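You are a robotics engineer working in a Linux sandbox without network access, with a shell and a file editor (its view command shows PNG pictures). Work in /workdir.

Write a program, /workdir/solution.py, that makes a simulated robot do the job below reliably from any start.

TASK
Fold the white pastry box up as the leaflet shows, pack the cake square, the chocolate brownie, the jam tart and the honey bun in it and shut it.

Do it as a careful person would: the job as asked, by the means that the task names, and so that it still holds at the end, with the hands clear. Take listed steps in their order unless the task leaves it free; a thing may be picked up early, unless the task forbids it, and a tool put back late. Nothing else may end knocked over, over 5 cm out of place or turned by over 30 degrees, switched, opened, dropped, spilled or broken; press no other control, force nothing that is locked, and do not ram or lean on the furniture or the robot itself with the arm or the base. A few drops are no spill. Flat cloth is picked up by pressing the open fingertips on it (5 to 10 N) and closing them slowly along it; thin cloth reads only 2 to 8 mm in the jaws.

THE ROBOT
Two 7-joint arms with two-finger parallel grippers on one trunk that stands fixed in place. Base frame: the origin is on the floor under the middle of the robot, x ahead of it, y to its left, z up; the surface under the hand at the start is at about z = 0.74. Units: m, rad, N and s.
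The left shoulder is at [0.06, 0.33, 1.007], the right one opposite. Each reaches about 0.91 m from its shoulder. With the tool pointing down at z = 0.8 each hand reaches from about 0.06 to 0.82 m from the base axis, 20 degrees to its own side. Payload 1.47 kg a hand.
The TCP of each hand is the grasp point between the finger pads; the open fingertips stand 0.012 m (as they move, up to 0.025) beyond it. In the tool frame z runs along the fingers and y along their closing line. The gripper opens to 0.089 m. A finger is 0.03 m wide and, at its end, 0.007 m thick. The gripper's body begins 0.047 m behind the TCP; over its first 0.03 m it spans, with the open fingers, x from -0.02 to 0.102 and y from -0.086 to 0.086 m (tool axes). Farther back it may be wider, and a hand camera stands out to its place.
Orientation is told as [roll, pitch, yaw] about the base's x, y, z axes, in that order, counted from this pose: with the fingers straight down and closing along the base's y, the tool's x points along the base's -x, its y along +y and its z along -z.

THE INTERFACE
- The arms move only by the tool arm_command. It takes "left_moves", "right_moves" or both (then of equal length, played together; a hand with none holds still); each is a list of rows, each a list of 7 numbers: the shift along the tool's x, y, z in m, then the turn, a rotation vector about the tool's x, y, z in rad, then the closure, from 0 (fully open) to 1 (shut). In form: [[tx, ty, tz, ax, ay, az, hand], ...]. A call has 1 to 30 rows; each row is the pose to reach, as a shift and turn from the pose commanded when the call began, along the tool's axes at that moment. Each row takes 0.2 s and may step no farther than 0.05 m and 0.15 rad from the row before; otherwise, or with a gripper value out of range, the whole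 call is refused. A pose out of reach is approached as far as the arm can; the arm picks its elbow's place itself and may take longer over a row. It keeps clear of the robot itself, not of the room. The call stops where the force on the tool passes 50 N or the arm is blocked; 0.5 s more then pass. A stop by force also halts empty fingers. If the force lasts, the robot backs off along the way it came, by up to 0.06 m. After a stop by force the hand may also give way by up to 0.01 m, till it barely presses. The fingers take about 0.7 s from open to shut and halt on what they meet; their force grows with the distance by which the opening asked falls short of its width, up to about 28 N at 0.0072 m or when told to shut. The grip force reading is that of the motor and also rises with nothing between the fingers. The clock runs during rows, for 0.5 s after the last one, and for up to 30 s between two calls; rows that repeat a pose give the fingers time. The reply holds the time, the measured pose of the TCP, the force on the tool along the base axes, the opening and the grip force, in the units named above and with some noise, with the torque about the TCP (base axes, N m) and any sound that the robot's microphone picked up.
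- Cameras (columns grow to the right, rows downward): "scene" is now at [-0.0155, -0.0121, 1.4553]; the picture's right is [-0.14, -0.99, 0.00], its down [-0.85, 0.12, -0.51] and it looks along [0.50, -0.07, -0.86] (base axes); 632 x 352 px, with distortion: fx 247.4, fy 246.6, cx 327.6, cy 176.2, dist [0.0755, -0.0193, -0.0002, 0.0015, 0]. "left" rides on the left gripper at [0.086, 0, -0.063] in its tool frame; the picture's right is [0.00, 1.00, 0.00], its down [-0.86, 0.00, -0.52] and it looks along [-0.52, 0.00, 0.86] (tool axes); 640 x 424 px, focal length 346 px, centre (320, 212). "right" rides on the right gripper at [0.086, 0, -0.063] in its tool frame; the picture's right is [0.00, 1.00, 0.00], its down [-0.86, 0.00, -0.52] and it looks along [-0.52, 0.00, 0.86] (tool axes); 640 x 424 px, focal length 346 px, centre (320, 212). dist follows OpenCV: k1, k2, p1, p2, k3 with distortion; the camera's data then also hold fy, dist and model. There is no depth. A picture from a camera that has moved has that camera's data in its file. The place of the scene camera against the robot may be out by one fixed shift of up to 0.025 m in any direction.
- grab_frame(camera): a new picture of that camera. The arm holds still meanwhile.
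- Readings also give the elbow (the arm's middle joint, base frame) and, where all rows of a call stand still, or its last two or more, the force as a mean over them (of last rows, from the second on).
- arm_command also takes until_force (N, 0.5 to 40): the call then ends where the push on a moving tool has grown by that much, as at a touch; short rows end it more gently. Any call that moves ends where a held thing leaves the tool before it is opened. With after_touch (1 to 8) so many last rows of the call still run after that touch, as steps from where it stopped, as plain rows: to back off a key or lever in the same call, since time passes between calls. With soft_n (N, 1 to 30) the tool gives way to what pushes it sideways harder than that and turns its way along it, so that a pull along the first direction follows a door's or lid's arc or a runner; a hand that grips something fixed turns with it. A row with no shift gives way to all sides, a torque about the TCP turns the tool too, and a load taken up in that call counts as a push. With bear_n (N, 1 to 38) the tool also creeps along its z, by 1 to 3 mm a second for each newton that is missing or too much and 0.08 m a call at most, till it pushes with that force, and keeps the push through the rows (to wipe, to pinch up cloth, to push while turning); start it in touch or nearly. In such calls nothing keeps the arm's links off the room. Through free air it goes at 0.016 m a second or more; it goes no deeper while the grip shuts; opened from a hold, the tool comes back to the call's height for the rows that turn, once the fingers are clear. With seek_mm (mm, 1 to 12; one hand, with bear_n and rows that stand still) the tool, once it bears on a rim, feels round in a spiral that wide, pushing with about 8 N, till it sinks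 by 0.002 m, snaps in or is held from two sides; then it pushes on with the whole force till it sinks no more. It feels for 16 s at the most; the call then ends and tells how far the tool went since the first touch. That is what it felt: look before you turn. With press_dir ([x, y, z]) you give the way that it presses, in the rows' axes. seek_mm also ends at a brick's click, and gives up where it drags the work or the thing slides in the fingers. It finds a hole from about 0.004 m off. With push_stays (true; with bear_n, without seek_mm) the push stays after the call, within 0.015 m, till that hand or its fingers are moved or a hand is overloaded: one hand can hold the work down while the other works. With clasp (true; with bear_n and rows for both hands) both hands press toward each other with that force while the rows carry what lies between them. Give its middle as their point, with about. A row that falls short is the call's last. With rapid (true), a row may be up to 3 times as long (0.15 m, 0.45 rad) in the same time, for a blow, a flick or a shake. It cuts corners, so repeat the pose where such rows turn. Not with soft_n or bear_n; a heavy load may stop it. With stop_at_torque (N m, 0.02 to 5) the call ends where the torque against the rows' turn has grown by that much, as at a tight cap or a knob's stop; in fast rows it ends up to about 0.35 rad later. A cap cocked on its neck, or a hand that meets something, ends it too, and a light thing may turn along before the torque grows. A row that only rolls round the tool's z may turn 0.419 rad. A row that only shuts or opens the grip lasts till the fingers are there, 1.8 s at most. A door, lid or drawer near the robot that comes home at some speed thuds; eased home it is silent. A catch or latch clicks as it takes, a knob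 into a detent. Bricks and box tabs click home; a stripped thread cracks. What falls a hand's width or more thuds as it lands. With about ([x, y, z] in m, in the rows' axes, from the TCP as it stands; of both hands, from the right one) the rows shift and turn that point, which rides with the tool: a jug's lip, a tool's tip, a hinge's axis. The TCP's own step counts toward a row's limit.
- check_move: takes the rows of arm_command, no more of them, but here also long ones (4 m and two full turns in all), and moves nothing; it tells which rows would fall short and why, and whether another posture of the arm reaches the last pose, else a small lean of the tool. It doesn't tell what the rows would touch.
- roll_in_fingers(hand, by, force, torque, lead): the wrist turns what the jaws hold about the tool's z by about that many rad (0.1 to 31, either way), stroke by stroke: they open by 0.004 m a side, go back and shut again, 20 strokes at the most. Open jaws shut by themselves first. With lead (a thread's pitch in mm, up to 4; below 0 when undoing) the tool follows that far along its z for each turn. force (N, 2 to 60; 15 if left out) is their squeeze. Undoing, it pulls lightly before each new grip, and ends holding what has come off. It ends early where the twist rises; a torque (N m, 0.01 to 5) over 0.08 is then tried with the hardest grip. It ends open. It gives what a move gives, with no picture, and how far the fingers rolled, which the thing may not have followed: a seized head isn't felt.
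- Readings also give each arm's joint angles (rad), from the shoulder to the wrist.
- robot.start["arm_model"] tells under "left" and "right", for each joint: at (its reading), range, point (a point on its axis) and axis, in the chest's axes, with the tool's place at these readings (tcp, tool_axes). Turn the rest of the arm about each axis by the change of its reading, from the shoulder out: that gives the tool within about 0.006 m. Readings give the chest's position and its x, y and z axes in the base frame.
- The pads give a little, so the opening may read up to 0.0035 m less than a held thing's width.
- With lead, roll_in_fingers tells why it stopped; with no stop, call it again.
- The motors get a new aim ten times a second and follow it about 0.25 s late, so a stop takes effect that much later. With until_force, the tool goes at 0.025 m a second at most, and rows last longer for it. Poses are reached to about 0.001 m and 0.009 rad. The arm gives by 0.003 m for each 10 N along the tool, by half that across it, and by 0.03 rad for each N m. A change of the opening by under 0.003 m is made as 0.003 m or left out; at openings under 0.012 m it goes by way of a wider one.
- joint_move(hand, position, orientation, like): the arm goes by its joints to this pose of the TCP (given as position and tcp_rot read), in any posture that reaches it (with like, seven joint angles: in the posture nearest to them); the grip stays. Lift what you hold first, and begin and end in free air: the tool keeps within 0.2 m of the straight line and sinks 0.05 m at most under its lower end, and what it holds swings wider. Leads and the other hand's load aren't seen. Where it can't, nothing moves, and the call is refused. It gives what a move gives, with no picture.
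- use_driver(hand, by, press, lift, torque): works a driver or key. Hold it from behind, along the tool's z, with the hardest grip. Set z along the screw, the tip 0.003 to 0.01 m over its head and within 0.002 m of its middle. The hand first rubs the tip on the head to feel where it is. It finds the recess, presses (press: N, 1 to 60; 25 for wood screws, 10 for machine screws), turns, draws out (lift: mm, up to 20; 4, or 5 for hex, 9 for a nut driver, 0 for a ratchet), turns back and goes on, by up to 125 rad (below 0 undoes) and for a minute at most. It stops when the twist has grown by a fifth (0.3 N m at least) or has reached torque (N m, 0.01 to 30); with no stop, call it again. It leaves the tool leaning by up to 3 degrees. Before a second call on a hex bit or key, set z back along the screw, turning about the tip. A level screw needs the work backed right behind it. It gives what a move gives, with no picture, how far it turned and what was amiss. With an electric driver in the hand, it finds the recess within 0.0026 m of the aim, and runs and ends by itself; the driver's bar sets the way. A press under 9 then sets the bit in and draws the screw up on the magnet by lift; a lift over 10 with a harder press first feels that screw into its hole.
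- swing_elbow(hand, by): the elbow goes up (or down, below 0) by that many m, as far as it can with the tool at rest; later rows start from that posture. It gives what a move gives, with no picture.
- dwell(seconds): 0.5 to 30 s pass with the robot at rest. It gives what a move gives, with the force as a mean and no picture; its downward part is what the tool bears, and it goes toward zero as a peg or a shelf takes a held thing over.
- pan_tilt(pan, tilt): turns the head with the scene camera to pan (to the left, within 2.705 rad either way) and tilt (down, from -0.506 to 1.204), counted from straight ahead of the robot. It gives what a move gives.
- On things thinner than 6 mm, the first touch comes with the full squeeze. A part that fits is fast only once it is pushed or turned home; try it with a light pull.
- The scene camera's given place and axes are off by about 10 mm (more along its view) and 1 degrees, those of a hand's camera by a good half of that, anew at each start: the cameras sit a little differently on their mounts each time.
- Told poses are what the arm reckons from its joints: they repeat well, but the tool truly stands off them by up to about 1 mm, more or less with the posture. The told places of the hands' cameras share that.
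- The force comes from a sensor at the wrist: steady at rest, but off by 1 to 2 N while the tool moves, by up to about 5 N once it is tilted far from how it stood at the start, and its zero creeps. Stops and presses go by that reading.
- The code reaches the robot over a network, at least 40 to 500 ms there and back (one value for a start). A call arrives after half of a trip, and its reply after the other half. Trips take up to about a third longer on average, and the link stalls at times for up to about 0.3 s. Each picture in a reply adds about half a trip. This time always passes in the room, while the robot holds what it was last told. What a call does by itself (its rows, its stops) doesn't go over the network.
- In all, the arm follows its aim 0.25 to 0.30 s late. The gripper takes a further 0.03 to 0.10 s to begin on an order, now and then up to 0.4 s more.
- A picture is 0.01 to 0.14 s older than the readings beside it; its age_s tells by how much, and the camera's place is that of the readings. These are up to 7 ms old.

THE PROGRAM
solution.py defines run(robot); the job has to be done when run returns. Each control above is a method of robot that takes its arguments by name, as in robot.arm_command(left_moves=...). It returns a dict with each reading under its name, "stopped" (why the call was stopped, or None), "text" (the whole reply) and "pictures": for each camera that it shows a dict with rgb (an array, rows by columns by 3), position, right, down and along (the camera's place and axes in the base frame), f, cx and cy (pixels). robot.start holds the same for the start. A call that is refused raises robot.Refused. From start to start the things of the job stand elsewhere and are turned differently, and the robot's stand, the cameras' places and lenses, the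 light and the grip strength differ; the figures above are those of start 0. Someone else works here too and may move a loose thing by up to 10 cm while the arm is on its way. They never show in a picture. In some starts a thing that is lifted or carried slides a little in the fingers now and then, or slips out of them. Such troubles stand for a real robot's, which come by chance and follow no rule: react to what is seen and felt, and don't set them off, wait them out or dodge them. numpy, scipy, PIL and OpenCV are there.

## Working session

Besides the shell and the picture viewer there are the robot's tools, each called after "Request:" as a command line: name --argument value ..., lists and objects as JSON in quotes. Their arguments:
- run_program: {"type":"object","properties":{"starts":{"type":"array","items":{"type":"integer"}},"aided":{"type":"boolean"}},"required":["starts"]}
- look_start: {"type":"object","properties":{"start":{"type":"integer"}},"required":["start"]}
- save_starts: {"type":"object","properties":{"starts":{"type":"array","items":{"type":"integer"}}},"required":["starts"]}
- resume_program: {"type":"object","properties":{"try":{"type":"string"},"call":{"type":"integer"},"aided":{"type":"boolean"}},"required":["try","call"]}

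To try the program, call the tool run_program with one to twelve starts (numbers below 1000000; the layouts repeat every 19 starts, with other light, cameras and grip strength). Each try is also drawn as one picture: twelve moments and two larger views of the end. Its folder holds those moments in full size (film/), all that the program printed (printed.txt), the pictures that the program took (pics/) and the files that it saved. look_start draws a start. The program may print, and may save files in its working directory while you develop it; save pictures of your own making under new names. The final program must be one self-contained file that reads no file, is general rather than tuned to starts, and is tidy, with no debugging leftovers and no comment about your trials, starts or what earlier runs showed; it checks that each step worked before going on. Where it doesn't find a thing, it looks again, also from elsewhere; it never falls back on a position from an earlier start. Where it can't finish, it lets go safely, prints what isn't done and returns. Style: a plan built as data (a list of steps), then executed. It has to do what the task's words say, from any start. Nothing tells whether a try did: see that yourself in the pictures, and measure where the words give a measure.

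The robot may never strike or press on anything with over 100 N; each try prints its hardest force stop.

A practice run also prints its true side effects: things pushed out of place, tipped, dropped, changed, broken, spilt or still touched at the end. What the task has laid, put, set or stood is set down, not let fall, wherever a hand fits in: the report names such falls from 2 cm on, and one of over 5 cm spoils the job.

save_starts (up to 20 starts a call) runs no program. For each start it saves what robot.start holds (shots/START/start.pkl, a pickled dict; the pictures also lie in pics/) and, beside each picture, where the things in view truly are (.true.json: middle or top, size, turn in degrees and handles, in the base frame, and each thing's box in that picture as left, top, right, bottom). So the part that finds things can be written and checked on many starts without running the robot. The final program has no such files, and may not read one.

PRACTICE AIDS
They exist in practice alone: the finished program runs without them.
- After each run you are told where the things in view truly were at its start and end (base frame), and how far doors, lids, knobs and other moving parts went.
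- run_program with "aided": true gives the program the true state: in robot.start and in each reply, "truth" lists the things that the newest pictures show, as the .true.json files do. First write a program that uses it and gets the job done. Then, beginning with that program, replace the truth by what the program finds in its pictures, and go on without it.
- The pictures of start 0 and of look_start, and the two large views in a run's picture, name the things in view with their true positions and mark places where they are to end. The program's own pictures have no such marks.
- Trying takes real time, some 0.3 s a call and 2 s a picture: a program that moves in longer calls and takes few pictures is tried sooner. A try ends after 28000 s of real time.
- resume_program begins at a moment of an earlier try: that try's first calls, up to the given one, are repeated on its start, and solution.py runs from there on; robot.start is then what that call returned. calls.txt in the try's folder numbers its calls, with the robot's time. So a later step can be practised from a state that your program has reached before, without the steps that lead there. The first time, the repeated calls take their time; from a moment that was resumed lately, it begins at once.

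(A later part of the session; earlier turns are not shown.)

```bash
cd /workdir && cat src/a_core.py src/b2_things.py
```

```text
"""Folds the pastry box, packs the four pastries into it and shuts it.

Lengths are in mm, with z counted from the table top; angles are in degrees. In the box's own
frame X points away from the robot and Y from the lid toward the front wall.
"""
import re
from collections import namedtuple
from contextlib import suppress

import cv2
import numpy as np
from scipy.ndimage import rank_filter, uniform_filter1d
from scipy.spatial.transform import Rotation

X, Y, UP = np.eye(3)
TABLE = 740.0 * UP
HANDS = ("left", "right")
OWN_SIDE = {"left": 1, "right": -1}
OPEN = 88.9
LEAST_PINCH = 1.2
CAMERA = np.array([86.0, 0, -63])
DOWN = np.diag([-1.0, 1.0, -1.0])
EASY_POSTURE = {"left": [0.4, 0.0, 0.4, 2.2, 0.4, 0.7, -1.1], "right": [0.5, -0.6, -0.6, 2.4, -0.1, 1.2, -1.5]}


class Failed(Exception):
    """A step did not have its effect."""


class OutOfReach(Failed):
    """An arm fell short of a pose."""


# ---------------------------------------------------------------------------------- geometry

def sin(deg):
    return np.sin(np.radians(deg))


def cos(deg):
    return np.cos(np.radians(deg))


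def unit(v):
    return v / np.linalg.norm(v, axis=-1, keepdims=True)


def turn(axis, deg):
    return cv2.Rodrigues(np.radians(deg) * np.asarray(axis, float))[0]


def turn_between(a, b):
    return Rotation.from_matrix(a.T @ b).as_rotvec()


def axes(along, camera):
    """The tool's axes, from the way its fingers point and the side that its camera is on."""
    z = unit(along)
    x = unit(camera - (camera @ z) * z)
    return np.column_stack([x, np.cross(z, x), z])


def upright(yaw):
    return turn(UP, yaw) @ DOWN


COMPASS = np.array([(cos(a), sin(a), 0) for a in range(0, 360, 10)]).T


def apart(a, b):
    """How far two convex point sets are apart, seen from above; below 0 if they overlap."""
    return ((a @ COMPASS).min(axis=0) - (b @ COMPASS).max(axis=0)).max()


def block(width, depth, height=0):
    """The corners of a block that is `width` along y and `depth` along x."""
    return np.array([(x * depth / 2, y * width / 2, z) for x in (-1, 1) for y in (-1, 1) for z in (0, height)])


def tip_reach(gap):
    """How far the fingertips stand beyond the TCP at this opening."""
    return np.sqrt(55.0 ** 2 - (35.5 - (OPEN - gap) / 2) ** 2) - 29.8


class Pose:
    """The TCP's place, the tool's axes and the opening asked of the jaws."""

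    def __init__(self, p, R, gap):
        self.p, self.R, self.gap = np.array(p, float), R, gap

    @property
    def tip(self):
        return self.p + tip_reach(self.gap) * self.R[:, 2]

    def opened(self, gap):
        return Pose(self.p, self.R, gap)

    def shifted(self, by):
        return Pose(self.p + by, self.R, self.gap)

    def raised(self, by):
        return self.shifted(by * UP)

    def toward(self, other, t):
        R = self.R @ Rotation.from_rotvec(t * turn_between(self.R, other.R)).as_matrix()
        return Pose(self.p + t * (other.p - self.p), R, self.gap + t * (other.gap - self.gap))


class Frame:
    """A place and a heading on the table."""

    def __init__(self, x, y, yaw):
        self.x, self.y, self.yaw = x, y, yaw
        self.origin, self.R = np.array([x, y, 0.0]), turn(UP, yaw)

    def at(self, p):
        return self.origin + np.asarray(p, float) @ self.R.T

    def local(self, p):
        return (p - self.origin) @ self.R

    def tip(self, p, R, gap=0, ask=None, pad=None, low=False):
        """The pose that brings the fingertips to p when they stand `gap` apart.

        With `pad` it is the tip of the finger on that side, with `low` the tips' lower corner.
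        """
        point = np.array([0, 0, tip_reach(gap)])
        if pad is not None:
            point[1] = np.sign(R[:, 1] @ pad) * gap / 2
        if low:
            point[0] = -15 * np.clip(10 * R[2, 0], -1, 1)
        return Pose(self.at(p - R @ point), self.R @ R, gap if ask is None else ask)

    def swung(self, pose, pivot, axis, deg):
        R, centre = turn(self.R @ axis, deg), self.at(pivot)
        return Pose(centre + R @ (pose.p - centre), R @ pose.R, pose.gap)


ROOM = Frame(0, 0, 0)


# -------------------------------------------------------------------------------------- arms

class Arms:
    """Moves the hands through lists of poses and keeps the newest readings."""

    def __init__(self, robot):
        self.robot, self.reply = robot, robot.start
        self.aim = {hand: self.pose(hand) for hand in HANDS}
        self.clicks = 0

    def pose(self, hand):
        R = Rotation.from_euler("xyz", self.reply[hand + "_tcp_rot"]).as_matrix() @ DOWN
        return Pose(1000 * np.array(self.reply[hand + "_position"]) - TABLE, R, self.gap(hand))

    def gap(self, hand):
        return 1000 * self.reply[hand + "_finger_gap"]

    def grip(self, hand):
        return self.reply[hand + "_gripper_force"]

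    def load(self, hand):
        """The upward force on a hand."""
        return self.reply[hand + "_contact_force"][2]

    def take_up(self, hand):
        """Counts the next rows from where the hand truly is."""
        pose = self.pose(hand)
        self.aim[hand] = Pose(pose.p, pose.R, self.aim[hand].gap)

    def rows(self, paths, step, twist):
        """Cuts the paths, which run in step with each other, into rows of a legal length."""
        rows = {hand: [] for hand in paths}
        at = self.aim
        for i in range(max(map(len, paths.values()))):
            to = {hand: path[min(i, len(path) - 1)] for hand, path in paths.items()}
            size = max(max(np.linalg.norm(to[hand].p - at[hand].p) / step,
                           np.linalg.norm(turn_between(at[hand].R, to[hand].R)) / twist) for hand in paths)
            count = max(1, int(np.ceil(size - 1e-6)))
            for hand in paths:
                rows[hand] += [at[hand].toward(to[hand], (k + 1) / count) for k in range(count)]
            at = to
        return rows

    def move(self, step=35, twist=0.12, options=None, on_slip=None, **paths):
        """Goes through the poses. A call also ends where a grip slackens; `on_slip` may then object to going on."""
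        rows = self.rows({h: p if isinstance(p, list) else [p] for h, p in paths.items()}, step, twist)
        while any(rows.values()):
            batch = {hand: poses[:30] for hand, poses in rows.items()}
            pinching = [hand for hand in HANDS if self.aim[hand].gap == 0 and self.gap(hand) > LEAST_PINCH and self.grip(hand) > 8]
            done = self.send(batch, options or {})
            for hand in pinching:
                if self.gap(hand) < LEAST_PINCH and not any(pose.gap for pose in batch.get(hand, [])[:done + 1]):
                    raise Failed("the card slipped out of the fingers")
            if self.reply["stopped"] and "held thing left" not in self.reply["text"]:
                raise Failed("the arm was stopped: " + str(self.reply["stopped"]))
            if "out of reach" in self.reply["text"]:
                raise OutOfReach("a pose was out of reach")
            rows = {hand: poses[done:] for hand, poses in rows.items()}
            if self.reply["stopped"]:
                rows = self.rows(rows, step, twist)
                if on_slip:
                    on_slip()

    def send(self, batch, options):
        """Plays one call's rows and tells how many of them are done."""
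        moves = {}
        for hand, poses in batch.items():
            aim = self.aim[hand]
            moves[hand + "_moves"] = [[*map(float, aim.R.T @ (q.p - aim.p) / 1000),
                                       *map(float, turn_between(aim.R, q.R)),
                                       float(np.clip(1 - q.gap / OPEN, 0, 1))] for q in poses]
        self.reply = self.robot.arm_command(**moves, **options)
        self.clicks += self.reply["text"].count("click")
        stop = re.search(r"stopped in row (\d+)", self.reply["text"])
        for hand, poses in batch.items():
            done = int(stop.group(1)) - 1 if stop else len(poses)
            self.aim[hand] = poses[min(done, len(poses) - 1)]
            if self.reply["stopped"] or options or "out of reach" in self.reply["text"]:
                self.take_up(hand)
        return done

    def travel(self, **goals):
        """Goes through free air, turning each wrist the way that its range allows, and sheds what offset a push has left."""
        ways = {hand: self.wrist_way(hand, goal) for hand, goal in goals.items()}
        if max(map(len, ways.values())) > 1:
            ways = {hand: way if len(way) > 1 else [self.aim[hand].toward(way[0], t) for t in (1 / 3, 2 / 3, 1)]
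                    for hand, way in ways.items()}
        self.move(step=45, twist=0.145, **ways)
        for hand in goals:
            if np.linalg.norm(self.pose(hand).p - self.aim[hand].p) > 2:
                self.take_up(hand)

    def wrist_way(self, hand, goal):
        def wrist(R):
            yaw = np.degrees(np.arctan2(-R[1, 0] - R[0, 1], R[1, 1] - R[0, 0]))
            return (OWN_SIDE[hand] * yaw + 45) % 360 - 45

        aim = self.aim[hand]
        first, last = wrist(aim.R), wrist(goal.R)
        first += 360 * round((np.degrees(self.reply[hand + "_joint angles"][6]) + 180 - first) / 360)
        if abs(last - first) < 120:
            return [goal]
        return [Pose(aim.p + t * (goal.p - aim.p), upright(OWN_SIDE[hand] * (first + t * (last - first))),
                     aim.gap + t * (goal.gap - aim.gap)) for t in (1 / 3, 2 / 3)] + [goal]

    def unwind(self, hand):
        """Brings an arm whose shoulder or wrist has wound up back to its easy posture; the tool ends where it is."""
        wound = np.abs(np.subtract(self.reply[hand + "_joint angles"], EASY_POSTURE[hand]))
        if wound[0] > 0.7 or wound[4] > 1.0:
            with suppress(self.robot.Refused):
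                self.reply = self.robot.joint_move(hand=hand, position=list(self.reply[hand + "_position"]),
                                                   orientation=list(self.reply[hand + "_tcp_rot"]), like=EASY_POSTURE[hand])
                self.take_up(hand)

    def bear(self, hand, force, rows=5, stays=True):
        """Presses straight down; with `stays` the push lasts while the other hand works."""
        aim = self.aim[hand]
        options = {"bear_n": force, "press_dir": [float(v) for v in aim.R.T @ -UP], "push_stays": stays}
        self.move(options=options, **{hand: [aim] * rows})

    def ease_off(self, hand, by=100):
        self.move(**{hand: self.aim[hand].raised(by)})
        self.take_up(hand)

    def let_go(self, hand):
        """Opens a hand a little and draws it back and up, till it is clear of the box."""
        for _ in range(4):
            now = self.pose(hand)
            if now.tip[2] > 130 and (self.grip(hand) < 5 or now.gap < 1):
                return
            loose = now.opened(min(now.gap + 22, OPEN))
            back = loose.shifted(25 * unit(UP - now.R[:, 2]))
            with suppress(Failed, self.robot.Refused):
                self.move(**{hand: [loose] * 3 + [back, back.raised(max(60, 150 - back.tip[2]))]})
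            self.take_up(hand)

    def recover(self):
        """After a mishap, gets both hands clear and both arms into a posture from which they can go on."""
        for hand in HANDS:
            self.let_go(hand)
        for hand in HANDS:
            self.unwind(hand)

# ------------------------------------------------------------- table, leaflet and pastries

def level_grid(xs, ys, z):
    return np.stack([*np.meshgrid(xs, ys, indexing="ij"), np.full((len(xs), len(ys)), float(z))], axis=-1)


def colours_at(view, grid, state):
    """Log brightness, red over green and green over blue at a grid of points; nan where unseen."""
    colours = cv2.remap(view.tones, view.project(grid, state).astype(np.float32), None, cv2.INTER_LINEAR)
    colours[~view.shows(grid, state)] = np.nan
    return colours


WORK_AREA = level_grid(np.arange(200, 700, 5), np.arange(-500, 450, 5), 0)


def wood_tone(view, state, points=WORK_AREA):
    tones = colours_at(view, points, state)
    tones = tones[np.isfinite(tones[..., 0])]
    return np.median(tones[np.abs(tones[:, 1] - np.percentile(tones[:, 1], 85) + 0.04) < 0.08], axis=0)


def wooden(tones):
    """From 0 to 1, how much colours, counted from the wood's own, are like wood rather than card or floor."""
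    return np.clip(1.3 + (tones[..., 1] + tones[..., 2] - 0.3 * np.abs(tones[..., 0])) / 0.25, 0, 1)


def beside_blank(state, points):
    """Which points lie a little outside the flat blank's outline."""
    x, y, _ = np.moveaxis(Frame(state["x"], state["y"], state["yaw"]).local(points), -1, 0)
    return (abs(x) > 137) | (y > 200) | (y < -345) | (abs(x) > 88) & ((y > 142) | (y < -305))


def find_wood_edge(views, state, xs, ys, wood_beyond):
    """The straight edge across x at which the table's wood begins or ends, and how many mm of it are seen."""
    around = level_grid(state["x"] + np.arange(-60, 200, 5), state["y"] + np.arange(-400, 400, 5), 0)
    woods, best = [wood_tone(view, state, around[beside_blank(state, around)][None]) for view in views], (0, None)
    for yaw in np.arange(-12, 12.1, 0.5):
        frame = Frame(0, ys.mean(), yaw)
        grid = frame.at(level_grid(xs, ys - ys.mean(), 0))
        share = np.array([wooden(colours_at(view, grid, state) - wood) for view, wood in zip(views, woods)])
        share[:, ~beside_blank(state, grid)] = np.nan
        step = np.nan_to_num(share[:, 4:] - share[:, :-4]) * (1 if wood_beyond else -1)
        score = np.tanh(step / 0.5).mean(axis=(0, 2)) * np.ptp(ys)
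        top = np.flatnonzero((score > 0.8 * score.max()) & (np.abs(np.arange(len(score)) - score.argmax()) < 5))
        if score.max() > best[0]:
            best = (score.max(), Frame(*frame.at((np.average(xs[2:-2][top], weights=score[top]), 0, 0))[:2], yaw))
    return best[1], best[0]


def turned_shape(profile):
    return np.array([(r * cos(a), r * sin(a), z) for r, z in profile for a in range(0, 360, 10)])


# grips: the openings that hold it without a dent, one for each of its widths;
# period: the turn that leaves its shape as it was, 0 if it is round;
# tones: the least and the greatest brightness, red over green and green over blue, against the table's wood;
# sharpness: the share of its outline that stands out against the wood; nuts: how many show on its top at least.
Pastry = namedtuple("Pastry", "name grips period tones corners sharpness nuts", defaults=(0.8, 0))
BROWNIE = Pastry("chocolate brownie", (44, 38), 180, [(-1.1, -0.2, -0.35), (0.1, 0.04, 0.04)], block(46.5, 40.5, 21.5), 0.45, 5)
BUN = Pastry("honey bun", (47,), 0, [(-0.35, 0.09, 0.15), (0.6, 0.35, 0.8)],
             turned_shape([(23, 1), (25.5, 7), (25, 13), (21, 19), (14, 23)]))
TART = Pastry("jam tart", (45.5,), 0, [(-0.9, 0.0, -0.8), (0.7, 1.4, -0.17)], turned_shape([(21, 0), (24.6, 21)]))
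CAKE = Pastry("cake square", (41.5,), 90, [(-0.3, -0.15, 0.15), (0.9, 0.05, 0.45)], block(44.5, 44.5, 24))
PASTRIES = (BROWNIE, BUN, TART, CAKE)


def nut_spots(tones):
    """Marks the small spots that are brighter and no bluer than what lies round them."""
    ring = np.abs(np.hypot(*np.mgrid[-2:3, -2:3]) - 2) < 0.5
    red, yellow = tones @ np.float32((1, 2 / 3, 1 / 3)), tones @ np.float32((0, 1, 1))
    return ((red > rank_filter(red, 8, footprint=ring) + 0.11) & (yellow > rank_filter(yellow, 8, footprint=ring) - 0.01)
            & (red == cv2.dilate(red, np.ones((3, 3)))))


def find_pastry(view, state, pastry, xs, ys, z=0):
    """The place of a pastry that stands at height z within this grid of 2 mm, or None."""
    tones = (colours_at(view, level_grid(xs, ys, z + 20), state) - wood_tone(view, state)).astype(np.float32)
    smooth = cv2.medianBlur(np.nan_to_num(tones), 5)
    amiss = (smooth - np.clip(smooth, *pastry.tones)) / (0.08, 0.03, 0.04)
    alike = np.exp(-0.5 * (amiss ** 2).sum(axis=-1)) * np.isfinite(tones[..., 0])
    radius = np.hypot(*np.mgrid[-44:45:2, -44:45:2])

    def mean(image, inner, outer):
        ring = (radius >= inner) & (radius < outer)
        return cv2.filter2D(image, -1, ring / ring.sum(), borderType=cv2.BORDER_CONSTANT)

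    core = mean(alike, 0, 17)
    if pastry.nuts:
        nuts = mean(nut_spots(np.nan_to_num(tones)) * alike, 0, 25) * (radius < 25).sum()
        match = core * nuts * (nuts > pastry.nuts)
    else:
        sharp = np.nan_to_num(np.tanh((np.linalg.norm(np.gradient(tones, axis=(0, 1)), axis=(0, 3)) / 0.12) ** 2))
        match = core * (1 - 0.8 * mean(alike, 33, 44)) * mean(sharp, 0, 30)
    if z == 0:
        match *= mean(np.nan_to_num(wooden(tones), nan=0.5), 33, 44) > 0.3
    match = cv2.GaussianBlur(match, (0, 0), 2)
    peaks = np.argwhere((match == cv2.dilate(match, np.ones((15, 15)))) & (core > 0.4) & (match > 0.02))
    for i, j in sorted(peaks, key=lambda peak: -match[tuple(peak)])[:4]:
        place, share = fit_pastry(view, state, pastry, Frame(xs[i], ys[j], 0), z)
        if share > pastry.sharpness and (pastry not in (BUN, CAKE) or looks_round(view, state, place, z) == (pastry is BUN)):
            return place
    return None


def looks_round(view, state, place, z):
    """Tells the bun from the cake square, which is much the same colour."""
    return fit_pastry(view, state, BUN, place, z)[1] > fit_pastry(view, state, CAKE, place, z)[1] + 0.06


def fit_pastry(view, state, pastry, place, z=0, in_sight=0.95):
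    """Lays the pastry's outline on the picture's edges; gives its place and the share of outline found."""
    slopes = np.stack(np.gradient(cv2.GaussianBlur(view.tones, (0, 0), 1.0) * np.float32((1, 3, 3)), axis=(0, 1))[::-1], axis=-1)

    def best_near(shape, frame, spread, pitch):
        corners = frame.at(shape) + z * UP
        pixels = view.project(corners, state)
        hull = cv2.convexHull(pixels.astype(np.float32), returnPoints=False).ravel()
        sides = [(a, b, int(np.linalg.norm(pixels[a] - pixels[b]) / 4) + 1) for a, b in zip(hull, np.roll(hull, -1))]
        points = np.array([corners[a] + (corners[b] - corners[a]) * (k + 0.5) / n for a, b, n in sides for k in range(n)])
        normals = np.array([unit((pixels[b] - pixels[a])[::-1] * (1, -1)) for a, b, n in sides for _ in range(n)])
        seen = view.shows(points, state)
        steps = np.arange(-spread, spread + 0.01, pitch)
        shifts = level_grid(steps, steps, 0).reshape(-1, 3)
        at = view.project(points + shifts[:, None], state).astype(np.float32)
        slope = sum(cv2.remap(slopes[..., k], at, None, cv2.INTER_LINEAR) * normals[:, k:k + 1] for k in (0, 1))
        slope = uniform_filter1d(slope, max(3, len(points) // 12), axis=1, mode="wrap")
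        score = (np.tanh(np.linalg.norm(slope, axis=-1) / 0.08) * seen).sum(axis=1) / max(seen.sum(), in_sight * len(seen))
        return score.max(), Frame(*(frame.origin + shifts[score.argmax()])[:2], frame.yaw)

    def best(shape, frames, spread, pitch):
        return max((best_near(shape, frame, spread, pitch) for frame in frames), key=lambda found: found[0])

    def fit(shape):
        _, rough = best(shape, [Frame(place.x, place.y, yaw) for yaw in range(0, max(pastry.period, 1), 4)], 12, 1.2)
        return best(shape, [Frame(rough.x, rough.y, rough.yaw + by) for by in (range(-3, 4) if pastry.period else [0])], 1.5, 0.3)

    share, found = fit(pastry.corners)
    if pastry is BUN and share < 0.9:
        share_on_back, found_on_back = fit(BUN.corners * (1, 1, -1) + 24 * UP)
        if share_on_back > share + 0.08:
            return found_on_back, share_on_back
    return found, share
```

```bash
cd /workdir && sed -n 640,843p src/c_job.py; cat src/d_plan.py
```

```text
    lower("a wing", 12, step=15, right=[cradle(0, 36, 55), cradle(0, 30, 48)] + [lid_at(28, 41)] * 2)
    arms.move(left=[front(120, 45), front(125, 84)])
    lower("a wing", 12, right=[lid_at(19, 33)] * 3)
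    arms.move(step=10, left=[front(100, 84), front(85, 83), front(75, 82), front(70, 82), front(70, 82)])
    lower("the flap", 13, step=6, left=[front(72, 74), front(75, 64), front(75, 64)], right=[lid_at(14, 30)] + [lid_at(7.5, 25.5)] * 2)
    arms.move(step=20, left=[front(105, 68), front(115, 125)])
    lower("the flap", 13, step=6, right=[lid_at(4, 24)] + [lid_at(1, 22)] * 2)
    arms.move(step=20, left=[front(62, z, 25) for z in (115, 70, 60, 55, 52, 52, 52)])
    arms.move(left=arms.aim["left"].raised(90), right=arms.aim["right"].shifted(box.R @ (0, -30, 100)))
    job.state.update({"back wall": 88.0, "lid": 92.0, "flap": 86.0})
    measure_lid(job)
    if job.state["back wall"] + job.state["lid"] < 172 or look_into_tray(job):
        raise Failed("the lid does not stay shut")


def measure_lid(job):
    job.measure(("back wall", "lid"))


# ------------------------------------------------------------------------------------ packing

GRIP_HEIGHT = 8
LIGHT_GRIP = 0.7
RIM = 52
WALLS = [block(172, 3) + s * 81.5 * X for s in (-1, 1)] + [block(10, 166) + 82.5 * Y, block(6, 166) - 84.5 * Y]


def in_tray(job, place):
    return np.abs(job.box.local(place.origin)).max() < 70


def least_room(job, pastry, low, high):
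    """The least room between a low shape and the other pastries, and between a high one and the tray's walls."""
    return min([apart(low, other) for other in job.outlines(but=pastry)] + [apart(high, job.box.at(wall)) for wall in WALLS])


def finger_room(job, pastry, place, opening):
    return least_room(job, pastry, place.at(block(opening + 22, 30)), place.at(block(opening + 38, 30)))


def best_grip(job, pastry, opening):
    """The heading with room for the fingers; far out, the hand's broad side keeps off the leaflets."""
    place = job.places[pastry.name]
    least = np.degrees(np.arctan2(place.y - 330, place.x - 60)) + 8
    step, liked = 90 if pastry.period else 15, np.interp(place.x, (450, 550), (70, 20))
    grips = [Frame(place.x, place.y, yaw) for yaw in np.arange(least + (place.yaw - least) % step, 125, step)]
    return max(grips, key=lambda grip: min(finger_room(job, pastry, grip, opening), 6) - 0.03 * abs(grip.yaw - liked))


def free_spot(job, pastry, spot, opening):
    """The planned spot (X, Y, heading) or, if something lies there, the free one next to it."""
    def place(x, y, yaw):
        return Frame(*job.box.at((x, y, 0))[:2], job.box.yaw + yaw)

    def merit(other):
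        own = place(*other).at(pastry.corners)
        return (min(least_room(job, pastry, own, own), finger_room(job, pastry, place(*other), opening), 2)
                - 0.02 * np.linalg.norm(np.subtract(other, spot)))

    if merit(spot) > -1:
        return place(*spot)
    steps = range(-55, 56, 5)
    return place(*max(((x, y, yaw) for x in steps for y in steps for yaw in (-45, 0, 45, 90)), key=merit))


def over(place, z, gap):
    return ROOM.tip((place.x, place.y, z), upright(place.yaw), gap)


def behind_tray(job, pastry, pose):
    """Whether the tray hides a pastry from the camera of a hand at this pose."""
    eye, corners = pose.p + pose.R @ CAMERA, job.places[pastry.name].at(pastry.corners)
    at_rim = corners + (eye - corners) * (RIM - corners[:, 2:]) / (eye[2] - corners[:, 2:])
    return (np.abs(job.box.local(at_rim)[:, :2]) < (86, 91)).all(axis=1).mean() > 0.1


def hover(job, pastry, opening, z):
    """Looks at a pastry from above its grip and tells whether it lies where it was last seen."""
    known, span = job.places[pastry.name], np.arange(-130, 131, 2)
    pose = over(best_grip(job, pastry, opening), z, opening)
    if behind_tray(job, pastry, pose):
        list_pastries(job, [pastry])
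        job.arms.travel(left=over(best_grip(job, pastry, opening), 90, opening))
        return np.linalg.norm(job.places[pastry.name].origin - known.origin) < 10
    job.arms.travel(left=pose, right=job.box.tip((-20, -300, 260), slanted("right")))
    xs = known.x + span
    view = job.view("left")
    place = find_pastry(view, job.state, pastry, xs[xs > job.edge.x], known.y + span)
    if not place:
        outline, share = fit_pastry(view, job.state, pastry, known)
        place = outline if share > 0.7 else None
    if place and np.linalg.norm(place.origin - known.origin) < 10:
        job.places[pastry.name] = place
        return True
    job.arms.ease_off("left", 100 - z)
    if place:
        job.places[pastry.name] = place
    else:
        list_pastries(job, [pastry])
    return False


def held_offset(job, pastry):
    """Where the pastry sits in the left hand, against the point between the fingertips."""
    tip = job.arms.pose("left").tip
    place, share = fit_pastry(job.view("left"), job.state, pastry, Frame(*tip[:2], 0), tip[2] - GRIP_HEIGHT, 0.3)
    if share > 0.65:
        return (place.origin - tip) * (1, 1, 0)
    if job.arms.grip("left") > LIGHT_GRIP:
        return np.zeros(3)
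    raise Failed("the " + pastry.name + " is not in the hand")


def look_into_tray(job):
    """Tells the names of the pastries that lie in the tray, and notes their places."""
    job.arms.travel(left=viewpoint(job.box, (0, 25, 0), slanted("left"), 330))
    view, span = job.view("left"), np.arange(-100, 101, 2)
    job.fit([view], ())
    found = {pastry.name: find_pastry(view, job.state, pastry, job.box.x + span, job.box.y + span, CARD) for pastry in PASTRIES}
    found = {name: place for name, place in found.items() if place and in_tray(job, place)}
    job.places.update(found)
    return set(found)


def straddle(job, pastry, grip, opening):
    """Turns the open fingers above a pastry, feels them down beside it and makes sure that it lies squarely between them."""
    down = over(grip, GRIP_HEIGHT, opening)
    job.arms.travel(left=over(grip, 34, opening))
    job.arms.move(step=2.5, options={"until_force": 3.5}, left=down)
    if not behind_tray(job, pastry, down):
        place, share = fit_pastry(job.view("left"), job.state, pastry, grip, in_sight=0.3)
        askew = pastry.period and abs((place.yaw - grip.yaw + 45) % 90 - 45) > 8
        if share < 0.8 * pastry.sharpness or askew or np.linalg.norm(place.origin - grip.origin) > 6:
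            raise Failed("the " + pastry.name + " does not lie squarely between the fingers")


def take(job, pastry, grip, opening, z):
    """Closes lightly on a pastry and tells the opening; the narrower grip needs both sight and touch to call for it."""
    quarter_turns = round((grip.yaw - job.places[pastry.name].yaw) / 90)
    job.arms.move(left=[over(grip, z, opening)] + [over(grip, z, opening - 6)] * 2)
    for gap in pastry.grips[:1 + quarter_turns % 2]:
        job.arms.move(left=[over(grip, z, gap)] * 4)
        if job.arms.grip("left") > LIGHT_GRIP:
            break
    return gap


def carry(job, pastry, grip, goal, gap):
    """Takes a pastry low over the table, then squarely across the front wall and past the packed ones, and sets it down."""
    arms, start, end = job.arms, job.box.local(grip.origin), job.box.local(goal.origin)
    gate, tray = job.box.at((end[0], np.clip(start[1], end[1], 125), 0)), job.box.at(block(176, 166))
    places = [Frame(*(grip.origin + t * (gate - grip.origin))[:2], grip.yaw + t * (goal.yaw - grip.yaw)) for t in np.linspace(0, 1, 7)]
    way = [over(place, np.interp(apart(place.origin[None], tray), (70, 120), (72, 40)), gap) for place in places + [goal]]
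    arms.move(left=way[0], on_slip=lambda: held_offset(job, pastry))
    held_offset(job, pastry)
    arms.move(step=45, left=way[1:], on_slip=lambda: held_offset(job, pastry))
    off = held_offset(job, pastry)
    if np.linalg.norm(off) > 5:
        goal = Frame(*(goal.origin - off)[:2], goal.yaw)
    down = over(goal, GRIP_HEIGHT + CARD + 1.5, gap)
    arms.move(left=[over(goal, 60, gap), down, down], on_slip=lambda: held_offset(job, pastry))
    arms.move(left=[down.opened(gap + 10)] * 3 + [down.opened(gap + 10).raised(85)])
    job.places[pastry.name] = goal


def pack(job, pastry, spot):
    """Takes a pastry with a light grip and sets it down on its spot in the tray."""
    opening = pastry.grips[0] + 16
    for _ in range(5):
        if in_tray(job, job.places[pastry.name]):
            if pastry.name in look_into_tray(job):
                return
            list_pastries(job, [pastry])
        elif hover(job, pastry, opening, 90) and hover(job, pastry, opening, 38):
            grip = best_grip(job, pastry, opening)
            straddle(job, pastry, grip, opening)
            gap = take(job, pastry, grip, opening, GRIP_HEIGHT)
            carry(job, pastry, grip, free_spot(job, pastry, spot, gap + 10), gap)
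    raise Failed("the " + pastry.name + " is not seen in the tray")


def find_fallen(job, pastry):
    """Looks for a pastry on the tray's floor, on another pastry or on the rim: two pictures agree at its true height."""
    views, span, best = [], np.arange(-130, 131, 2), (7, None, None)
    for x in (-80, 40):
        views += job.look(left=viewpoint(job.box, (x, 60, 0), slanted("left"), 330))
    for z in (CARD, CARD + 22, RIM):
        a, b = (find_pastry(view, job.state, pastry, job.box.x + span, job.box.y + span, z) for view in views)
        if a and b and np.linalg.norm(a.origin - b.origin) < best[0]:
            best = (np.linalg.norm(a.origin - b.origin), Frame((a.x + b.x) / 2, (a.y + b.y) / 2, b.yaw), z)
    return best[1:]


def pick_up_fallen(job, pastry, spot):
    """Sets a pastry that has slipped out over the tray down on its spot, unless it lies inside with no room for the fingers."""
    place, z = find_fallen(job, pastry)
    if not place:
        return
    job.places[pastry.name], opening = place, pastry.grips[0] + 12
    grip = best_grip(job, pastry, opening)
    if z > CARD or in_tray(job, place) and finger_room(job, pastry, grip, opening) > -3:
        job.arms.travel(left=over(grip, 100, opening))
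        gap = take(job, pastry, grip, opening, z + GRIP_HEIGHT)
        carry(job, pastry, grip, free_spot(job, pastry, spot, gap + 10), gap)


# ----------------------------------------------------------------------------------- the plan

# folds: for each fold that the step moves, the angle that it should rest at and the least that will do.
# A fold that cameras can't make out has no angle given; the step itself then tells where it is.
# remedy: what is done before the step is tried again.
Step = namedtuple("Step", "name act args folds remedy", defaults=((), None, None))
SIDE, EAR = (73, 45), (92, 80)

PLAN = [
    Step("find the blank and the table's edge", survey),
    Step("find the pastries", list_pastries),
    Step("slide the blank to the table's edge", drag_to_edge),
    Step("raise the near side", raise_near_side, (), {"near side": (74, 62), "far side": (27, 14)}),
    Step("raise the far side", raise_far_side, (), {"far side": (77, 62)}),
    Step("fold the near back ear in", fold_near_back_ear, (), {"near side": SIDE, "near back ear": EAR}),
    Step("fold the far back ear in", fold_far_back_ear, (), {"far side": SIDE, "far back ear": EAR}),
    Step("fold the far front ear in", fold_front_ear, ("far",), {"far side": SIDE, "far front ear": EAR}),
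    Step("fold the near front ear in", fold_front_ear, ("near",), {"near side": SIDE, "near front ear": EAR}),
    Step("crease the front wall", crease_front_wall, (), {"front wall": (18, 10)}),
    Step("raise the front wall", raise_front_wall, (), {"front wall": (46, 33), "wall top": (48, 25)}),
    Step("roll the inner wall over the ears", roll_inner_wall, (),
         {"front wall": (89, 83), "inner wall": (None, 60), "far side": (90, 83), "near side": (90, 83)}),
    Step("raise the back wall", crease_back_wall, (), {"back wall": (30, 20)}, refold_back_ears),
    Step("fold the lid's wings and flap", crease_lid, (), {"far wing": (63, 45), "near wing": (63, 45), "flap": (64, 48)}),
    Step("square the wings", square_wings, (), {"back wall": (24, 12), "far wing": (92, 83), "near wing": (92, 83)}),
    Step("pack the cake square", pack, (CAKE, (25, -44, 90)), remedy=pick_up_fallen),
    Step("pack the chocolate brownie", pack, (BROWNIE, (-44, -24, 0)), remedy=pick_up_fallen),
    Step("pack the jam tart", pack, (TART, (-22, 42, 90)), remedy=pick_up_fallen),
    Step("pack the honey bun", pack, (BUN, (41, 23, 0)), remedy=pick_up_fallen),
    Step("slide the box to the middle", slide_to_middle, (), {}),
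    Step("shut the lid", shut_lid, remedy=measure_lid),
]
TRIES = 4


def check_folds(job, folds):
    expected = {name: usual for name, (usual, _) in folds.items() if usual}
    job.state.update(expected)
    job.measure(expected)
    return [name for name, (_, least) in folds.items() if job.state[name] < least]


def carry_out(job, step):
    """Does a step and checks it; after a miss it lets go, looks and tries again."""
    for attempt in range(TRIES):
        trouble = None
        try:
            if attempt and step.remedy:
                step.remedy(job, *step.args)
            step.act(job, *step.args)
        except (Failed, job.robot.Refused) as error:
            trouble = error
            job.arms.recover()
        if step.folds is not None:
            short = check_folds(job, step.folds)
            trouble = short and (trouble or "not folded far enough: " + ", ".join(short))
        if not trouble:
            return
    raise Failed(trouble)


def run(robot):
    job = Job(robot)
    for i, step in enumerate(PLAN):
        try:
            carry_out(job, step)
        except (Failed, robot.Refused) as trouble:
            print(f"Could not {step.name}: {trouble}. Not done: " + "; ".join(rest.name for rest in PLAN[i:]))
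            return
```

```bash
cd /workdir && ./mk final && cp solution.py final_v6.py && rm -rf src_v6 && cp -r src src_v6 && wc solution.py && grep -nE "truth|open\(|pickle|log\(" solution.py
```

```text
 1631 10145 79928 solution.py
387:        self.pale = np.log(self.rgb[:, :, 2].astype(np.float32) + 20)
388:        red, green, blue = np.moveaxis(np.log(self.rgb.astype(np.float32) + 10), 2, 0)
```

Request:
run_program --starts '[169,170,171,172,173,174,175,176,177,178,179,180]'

```text
start 169: the program ran to its end; ended at 627 s after 288 calls; force stops 0; side effects: none; picture: runs/105_start169/film.png
truly, at the start (base frame, m): white pastry box middle [0.383, -0.165, 0.741], turned -176.0 degrees; cake square middle [0.535, 0.1, 0.752], turned 143.0 degrees; white pastry box inside top [0.383, -0.167, 0.743], turned -176.0 degrees; chocolate brownie middle [0.423, 0.258, 0.751], turned 101.0 degrees; jam tart middle [0.279, 0.058, 0.75], turned 169.0 degrees; honey bun middle [0.369, 0.143, 0.752], turned 29.0 degrees; white pastry box back wall middle [0.39, -0.276, 0.741], turned to -0.0 degrees (shut 90.0, open 0.0); white pastry box left side middle [0.489, -0.158, 0.741], turned to 0.0 degrees (shut 90.0, open 0.0); box leaflet middle [0.647, -0.187, 0.873], turned -85.0 degrees; white pastry box left back ear middle [0.496, -0.269, 0.741], turned to 0.0 degrees (shut 90.0, open 0.0); white pastry box right side middle [0.277, -0.172, 0.741], turned to 0.0 degrees (shut 90.0, open 0.0); white pastry box right back ear middle [0.285, -0.282, 0.741], turned to 0.0 degrees (shut 90.0, open 0.0); white pastry box front wall middle [0.376, -0.054, 0.741], turned to -0.0 degrees (shut 90.0, open 0.0); white pastry box left front ear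 middle [0.482, -0.046, 0.741], turned to -0.0 degrees (shut 90.0, open 0.0); white pastry box lid middle [0.397, -0.382, 0.741], turned to 0.0 degrees (shut 90.0, open 0.0); white pastry box wall top middle [0.374, -0.026, 0.741], turned to -0.0 degrees (shut 90.0, open 0.0)
truly, at the end (base frame, m): white pastry box inside top [0.398, 0.003, 0.743], turned 180.0 degrees; white pastry box wall top middle [0.398, 0.088, 0.791], turned to 90.3 degrees (shut 90.0, open 0.0); white pastry box lid middle [0.398, -0.003, 0.79], turned to 93.1 degrees (shut 90.0, open 0.0); white pastry box lid flap middle [0.398, 0.08, 0.769], turned to 86.6 degrees (shut 90.0, open 0.0); white pastry box inner wall middle [0.398, 0.084, 0.766], turned to 88.9 degrees (shut 90.0, open 0.0); white pastry box front wall middle [0.398, 0.091, 0.766], turned to 89.4 degrees (shut 90.0, open 0.0); white pastry box right lid wing middle [0.322, 0.0, 0.771], turned to 91.6 degrees (shut 90.0, open 0.0); white pastry box left lid wing middle [0.475, 0.0, 0.771], turned to 91.2 degrees (shut 90.0, open 0.0); white pastry box right side middle [0.317, 0.004, 0.766], turned to 90.4 degrees (shut 90.0, open 0.0); white pastry box left side middle [0.48, 0.004, 0.766], turned to 90.3 degrees (shut 90.0, open 0.0); white pastry box back wall middle [0.398, -0.083, 0.766], turned to 87.5 degrees (shut 90.0, open 0.0); box leaflet middle [0.647, -0.187, 0.873], turned -85.0 degrees; t-shirt leaflet middle [0.689, 0.35, 0.873], turned -90.0 degrees
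truly, parts that move: white pastry box back wall turns from 90 (shut) to 0 (open) degrees: -0 at the start, -0 to 91.2 on the way, 87.5 at the end; white pastry box left side turns from 90 (shut) to 0 (open) degrees: 0 at the start, 0 to 141.1 on the way, 90.3 at the end; white pastry box left back ear turns from 90 (shut) to 0 (open) degrees: 0 at the start, -13.7 to 172 on the way, 89.5 at the end; white pastry box right side turns from 90 (shut) to 0 (open) degrees: 0 at the start, 0 to 137.2 on the way, 90.4 at the end; white pastry box right back ear turns from 90 (shut) to 0 (open) degrees: 0 at the start, -5.3 to 172 on the way, 89.5 at the end; white pastry box front wall turns from 90 (shut) to 0 (open) degrees: -0 at the start, -0 to 93.9 on the way, 89.4 at the end; white pastry box left front ear turns from 90 (shut) to 0 (open) degrees: -0 at the start, -13.7 to 172 on the way, 89.6 at the end; white pastry box lid turns from 90 (shut) to 0 (open) degrees: 0 at the start, -2.6 to 93.1 on the way, 93.1 at the end

start 170: the program ran to its end; ended at 619 s after 314 calls; force stops 0; side effects: none; picture: runs/105_start170/film.png
truly, at the start (base frame, m): white pastry box middle [0.48, -0.14, 0.741], turned 177.0 degrees; cake square middle [0.537, 0.125, 0.752], turned 17.0 degrees; white pastry box inside top [0.48, -0.142, 0.743], turned 177.0 degrees; chocolate brownie middle [0.423, 0.221, 0.751], turned -24.0 degrees; jam tart middle [0.594, 0.251, 0.75], turned 78.0 degrees; honey bun middle [0.501, 0.304, 0.752], turned -173.0 degrees; folded yellow t-shirt middle [0.46, 0.451, 0.77], turned -89.0 degrees; white pastry box right side middle [0.374, -0.134, 0.741], turned to 0.0 degrees (shut 90.0, open 0.0); folded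 pink t-shirt middle [0.466, 0.457, 0.75], turned -91.0 degrees; white pastry box back wall middle [0.474, -0.251, 0.741], turned to -0.0 degrees (shut 90.0, open 0.0); white pastry box right back ear middle [0.368, -0.244, 0.741], turned to 0.0 degrees (shut 90.0, open 0.0); white pastry box front wall middle [0.487, -0.029, 0.741], turned to -0.0 degrees (shut 90.0, open 0.0); white pastry box right front ear middle [0.381, -0.022, 0.741], turned to -0.0 degrees (shut 90.0, open 0.0); white pastry box left side middle [0.586, -0.146, 0.741], turned to 0.0 degrees (shut 90.0, open 0.0); white pastry box wall top middle [0.488, -0.001, 0.741], turned to -0.0 degrees (shut 90.0, open 0.0); white pastry box left back ear middle [0.58, -0.257, 0.741], turned to 0.0 degrees (shut 90.0, open 0.0)
truly, at the end (base frame, m): white pastry box inside top [0.42, 0.002, 0.743], turned -180.0 degrees; white pastry box lid middle [0.42, -0.003, 0.79], turned to 93.1 degrees (shut 90.0, open 0.0); white pastry box wall top middle [0.42, 0.088, 0.791], turned to 89.8 degrees (shut 90.0, open 0.0); white pastry box lid flap middle [0.42, 0.079, 0.769], turned to 86.6 degrees (shut 90.0, open 0.0); white pastry box inner wall middle [0.42, 0.084, 0.766], turned to 89.4 degrees (shut 90.0, open 0.0); white pastry box front wall middle [0.42, 0.091, 0.766], turned to 89.4 degrees (shut 90.0, open 0.0); white pastry box left lid wing middle [0.497, 0.0, 0.771], turned to 91.1 degrees (shut 90.0, open 0.0); white pastry box right lid wing middle [0.344, 0.0, 0.771], turned to 91.3 degrees (shut 90.0, open 0.0); white pastry box left side middle [0.502, 0.004, 0.766], turned to 90.0 degrees (shut 90.0, open 0.0); white pastry box right side middle [0.339, 0.004, 0.766], turned to 91.3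 degrees (shut 90.0, open 0.0); white pastry box back wall middle [0.42, -0.084, 0.766], turned to 87.5 degrees (shut 90.0, open 0.0); box leaflet middle [0.741, -0.19, 0.873], turned -95.0 degrees
truly, parts that move: white pastry box right side turns from 90 (shut) to 0 (open) degrees: 0 at the start, 0 to 136.9 on the way, 91.3 at the end; white pastry box back wall turns from 90 (shut) to 0 (open) degrees: -0 at the start, -1 to 90.7 on the way, 87.5 at the end; white pastry box right back ear turns from 90 (shut) to 0 (open) degrees: 0 at the start, -5.2 to 172 on the way, 89.5 at the end; white pastry box front wall turns from 90 (shut) to 0 (open) degrees: -0 at the start, -0 to 93.8 on the way, 89.4 at the end; white pastry box right front ear turns from 90 (shut) to 0 (open) degrees: -0 at the start, -3.1 to 172 on the way, 89.6 at the end; white pastry box left side turns from 90 (shut) to 0 (open) degrees: 0 at the start, 0 to 140.4 on the way, 90 at the end; white pastry box wall top turns from 90 (shut) to 0 (open) degrees: -0 at the start, -0 to 98.2 on the way, 89.8 at the end; white pastry box left back ear turns from 90 (shut) to 0 (open) degrees: 0 at the start, -12.1 to 172 on the way, 89.4 at the end

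start 171: the program ran to its end; ended at 624 s after 292 calls; force stops 0; side effects: none; picture: runs/105_start171/film.png
truly, at the start (base frame, m): white pastry box middle [0.388, -0.248, 0.741], turned 172.0 degrees; cake square middle [0.487, -0.026, 0.752], turned -127.0 degrees; white pastry box inside top [0.388, -0.25, 0.743], turned 172.0 degrees; chocolate brownie middle [0.445, 0.156, 0.751], turned -36.0 degrees; jam tart middle [0.338, 0.175, 0.75], turned 152.0 degrees; honey bun middle [0.318, 0.013, 0.752], turned -119.0 degrees; box leaflet middle [0.687, -0.252, 0.873], turned -87.0 degrees; white pastry box left side middle [0.493, -0.263, 0.741], turned to 0.0 degrees (shut 90.0, open 0.0); white pastry box left back ear middle [0.478, -0.372, 0.741], turned to 0.0 degrees (shut 90.0, open 0.0); white pastry box back wall middle [0.373, -0.358, 0.741], turned to -0.0 degrees (shut 90.0, open 0.0); white pastry box inner wall middle [0.411, -0.083, 0.741], turned to 0.0 degrees (shut 90.0, open 0.0); white pastry box left front ear middle [0.509, -0.151, 0.741], turned to -0.0 degrees (shut 90.0, open 0.0); folded yellow t-shirt middle [0.41, 0.351, 0.77], turned -89.0 degrees; white pastry box left lid wing middle [0.453, -0.48, 0.741], turned to 0.0 degrees (shut 90.0, open 0.0); white pastry box wall top middle [0.407, -0.11, 0.741], turned to -0.0 degrees (shut 90.0, open 0.0); white pastry box front wall middle [0.404, -0.138, 0.741], turned to -0.0 degrees (shut 90.0, open 0.0)
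truly, at the end (base frame, m): white pastry box inside top [0.42, 0.006, 0.743], turned -180.0 degrees; white pastry box wall top middle [0.42, 0.091, 0.791], turned to 90.3 degrees (shut 90.0, open 0.0); white pastry box lid middle [0.42, 0.0, 0.789], turned to 93.4 degrees (shut 90.0, open 0.0); white pastry box lid flap middle [0.42, 0.082, 0.768], turned to 86.3 degrees (shut 90.0, open 0.0); white pastry box inner wall middle [0.42, 0.087, 0.766], turned to 88.9 degrees (shut 90.0, open 0.0); white pastry box front wall middle [0.42, 0.094, 0.766], turned to 89.4 degrees (shut 90.0, open 0.0); white pastry box left lid wing middle [0.497, 0.003, 0.77], turned to 91.7 degrees (shut 90.0, open 0.0); white pastry box right lid wing middle [0.344, 0.003, 0.77], turned to 91.8 degrees (shut 90.0, open 0.0); white pastry box left side middle [0.502, 0.007, 0.766], turned to 90.2 degrees (shut 90.0, open 0.0); white pastry box right side middle [0.339, 0.007, 0.766], turned to 89.6 degrees (shut 90.0, open 0.0); white pastry box back wall middle [0.42, -0.08, 0.766], turned to 87.5 degrees (shut 90.0, open 0.0); box leaflet middle [0.687, -0.252, 0.873], turned -87.0 degrees; folded yellow t-shirt middle [0.41, 0.351, 0.77], turned -89.0 degrees; folded pink t-shirt middle [0.416, 0.357, 0.75], turned -91.0 degrees; t-shirt leaflet middle [0.739, 0.25, 0.873], turned -90.0 degrees
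truly, parts that move: white pastry box left side turns from 90 (shut) to 0 (open) degrees: 0 at the start, 0 to 141.2 on the way, 90.2 at the end; white pastry box left back ear turns from 90 (shut) to 0 (open) degrees: 0 at the start, -13.7 to 172 on the way, 89.4 at the end; white pastry box back wall turns from 90 (shut) to 0 (open) degrees: -0 at the start, -0 to 90.7 on the way, 87.5 at the end; white pastry box inner wall turns from 90 (shut) to 0 (open) degrees: 0 at the start, 0 to 108.8 on the way, 88.9 at the end; white pastry box left front ear turns from 90 (shut) to 0 (open) degrees: -0 at the start, -13.7 to 172 on the way, 89.6 at the end; white pastry box left lid wing turns from 90 (shut) to 0 (open) degrees: 0 at the start, 0 to 172 on the way, 91.7 at the end; white pastry box wall top turns from 90 (shut) to 0 (open) degrees: -0 at the start, -0 to 98.3 on the way, 90.3 at the end; white pastry box front wall turns from 90 (shut) to 0 (open) degrees: -0 at the start, -0 to 92.6 on the way, 89.4 at the end

start 172: the program ran to its end; ended at 674 s after 323 calls; force stops 0; side effects: none; picture: runs/105_start172/film.png
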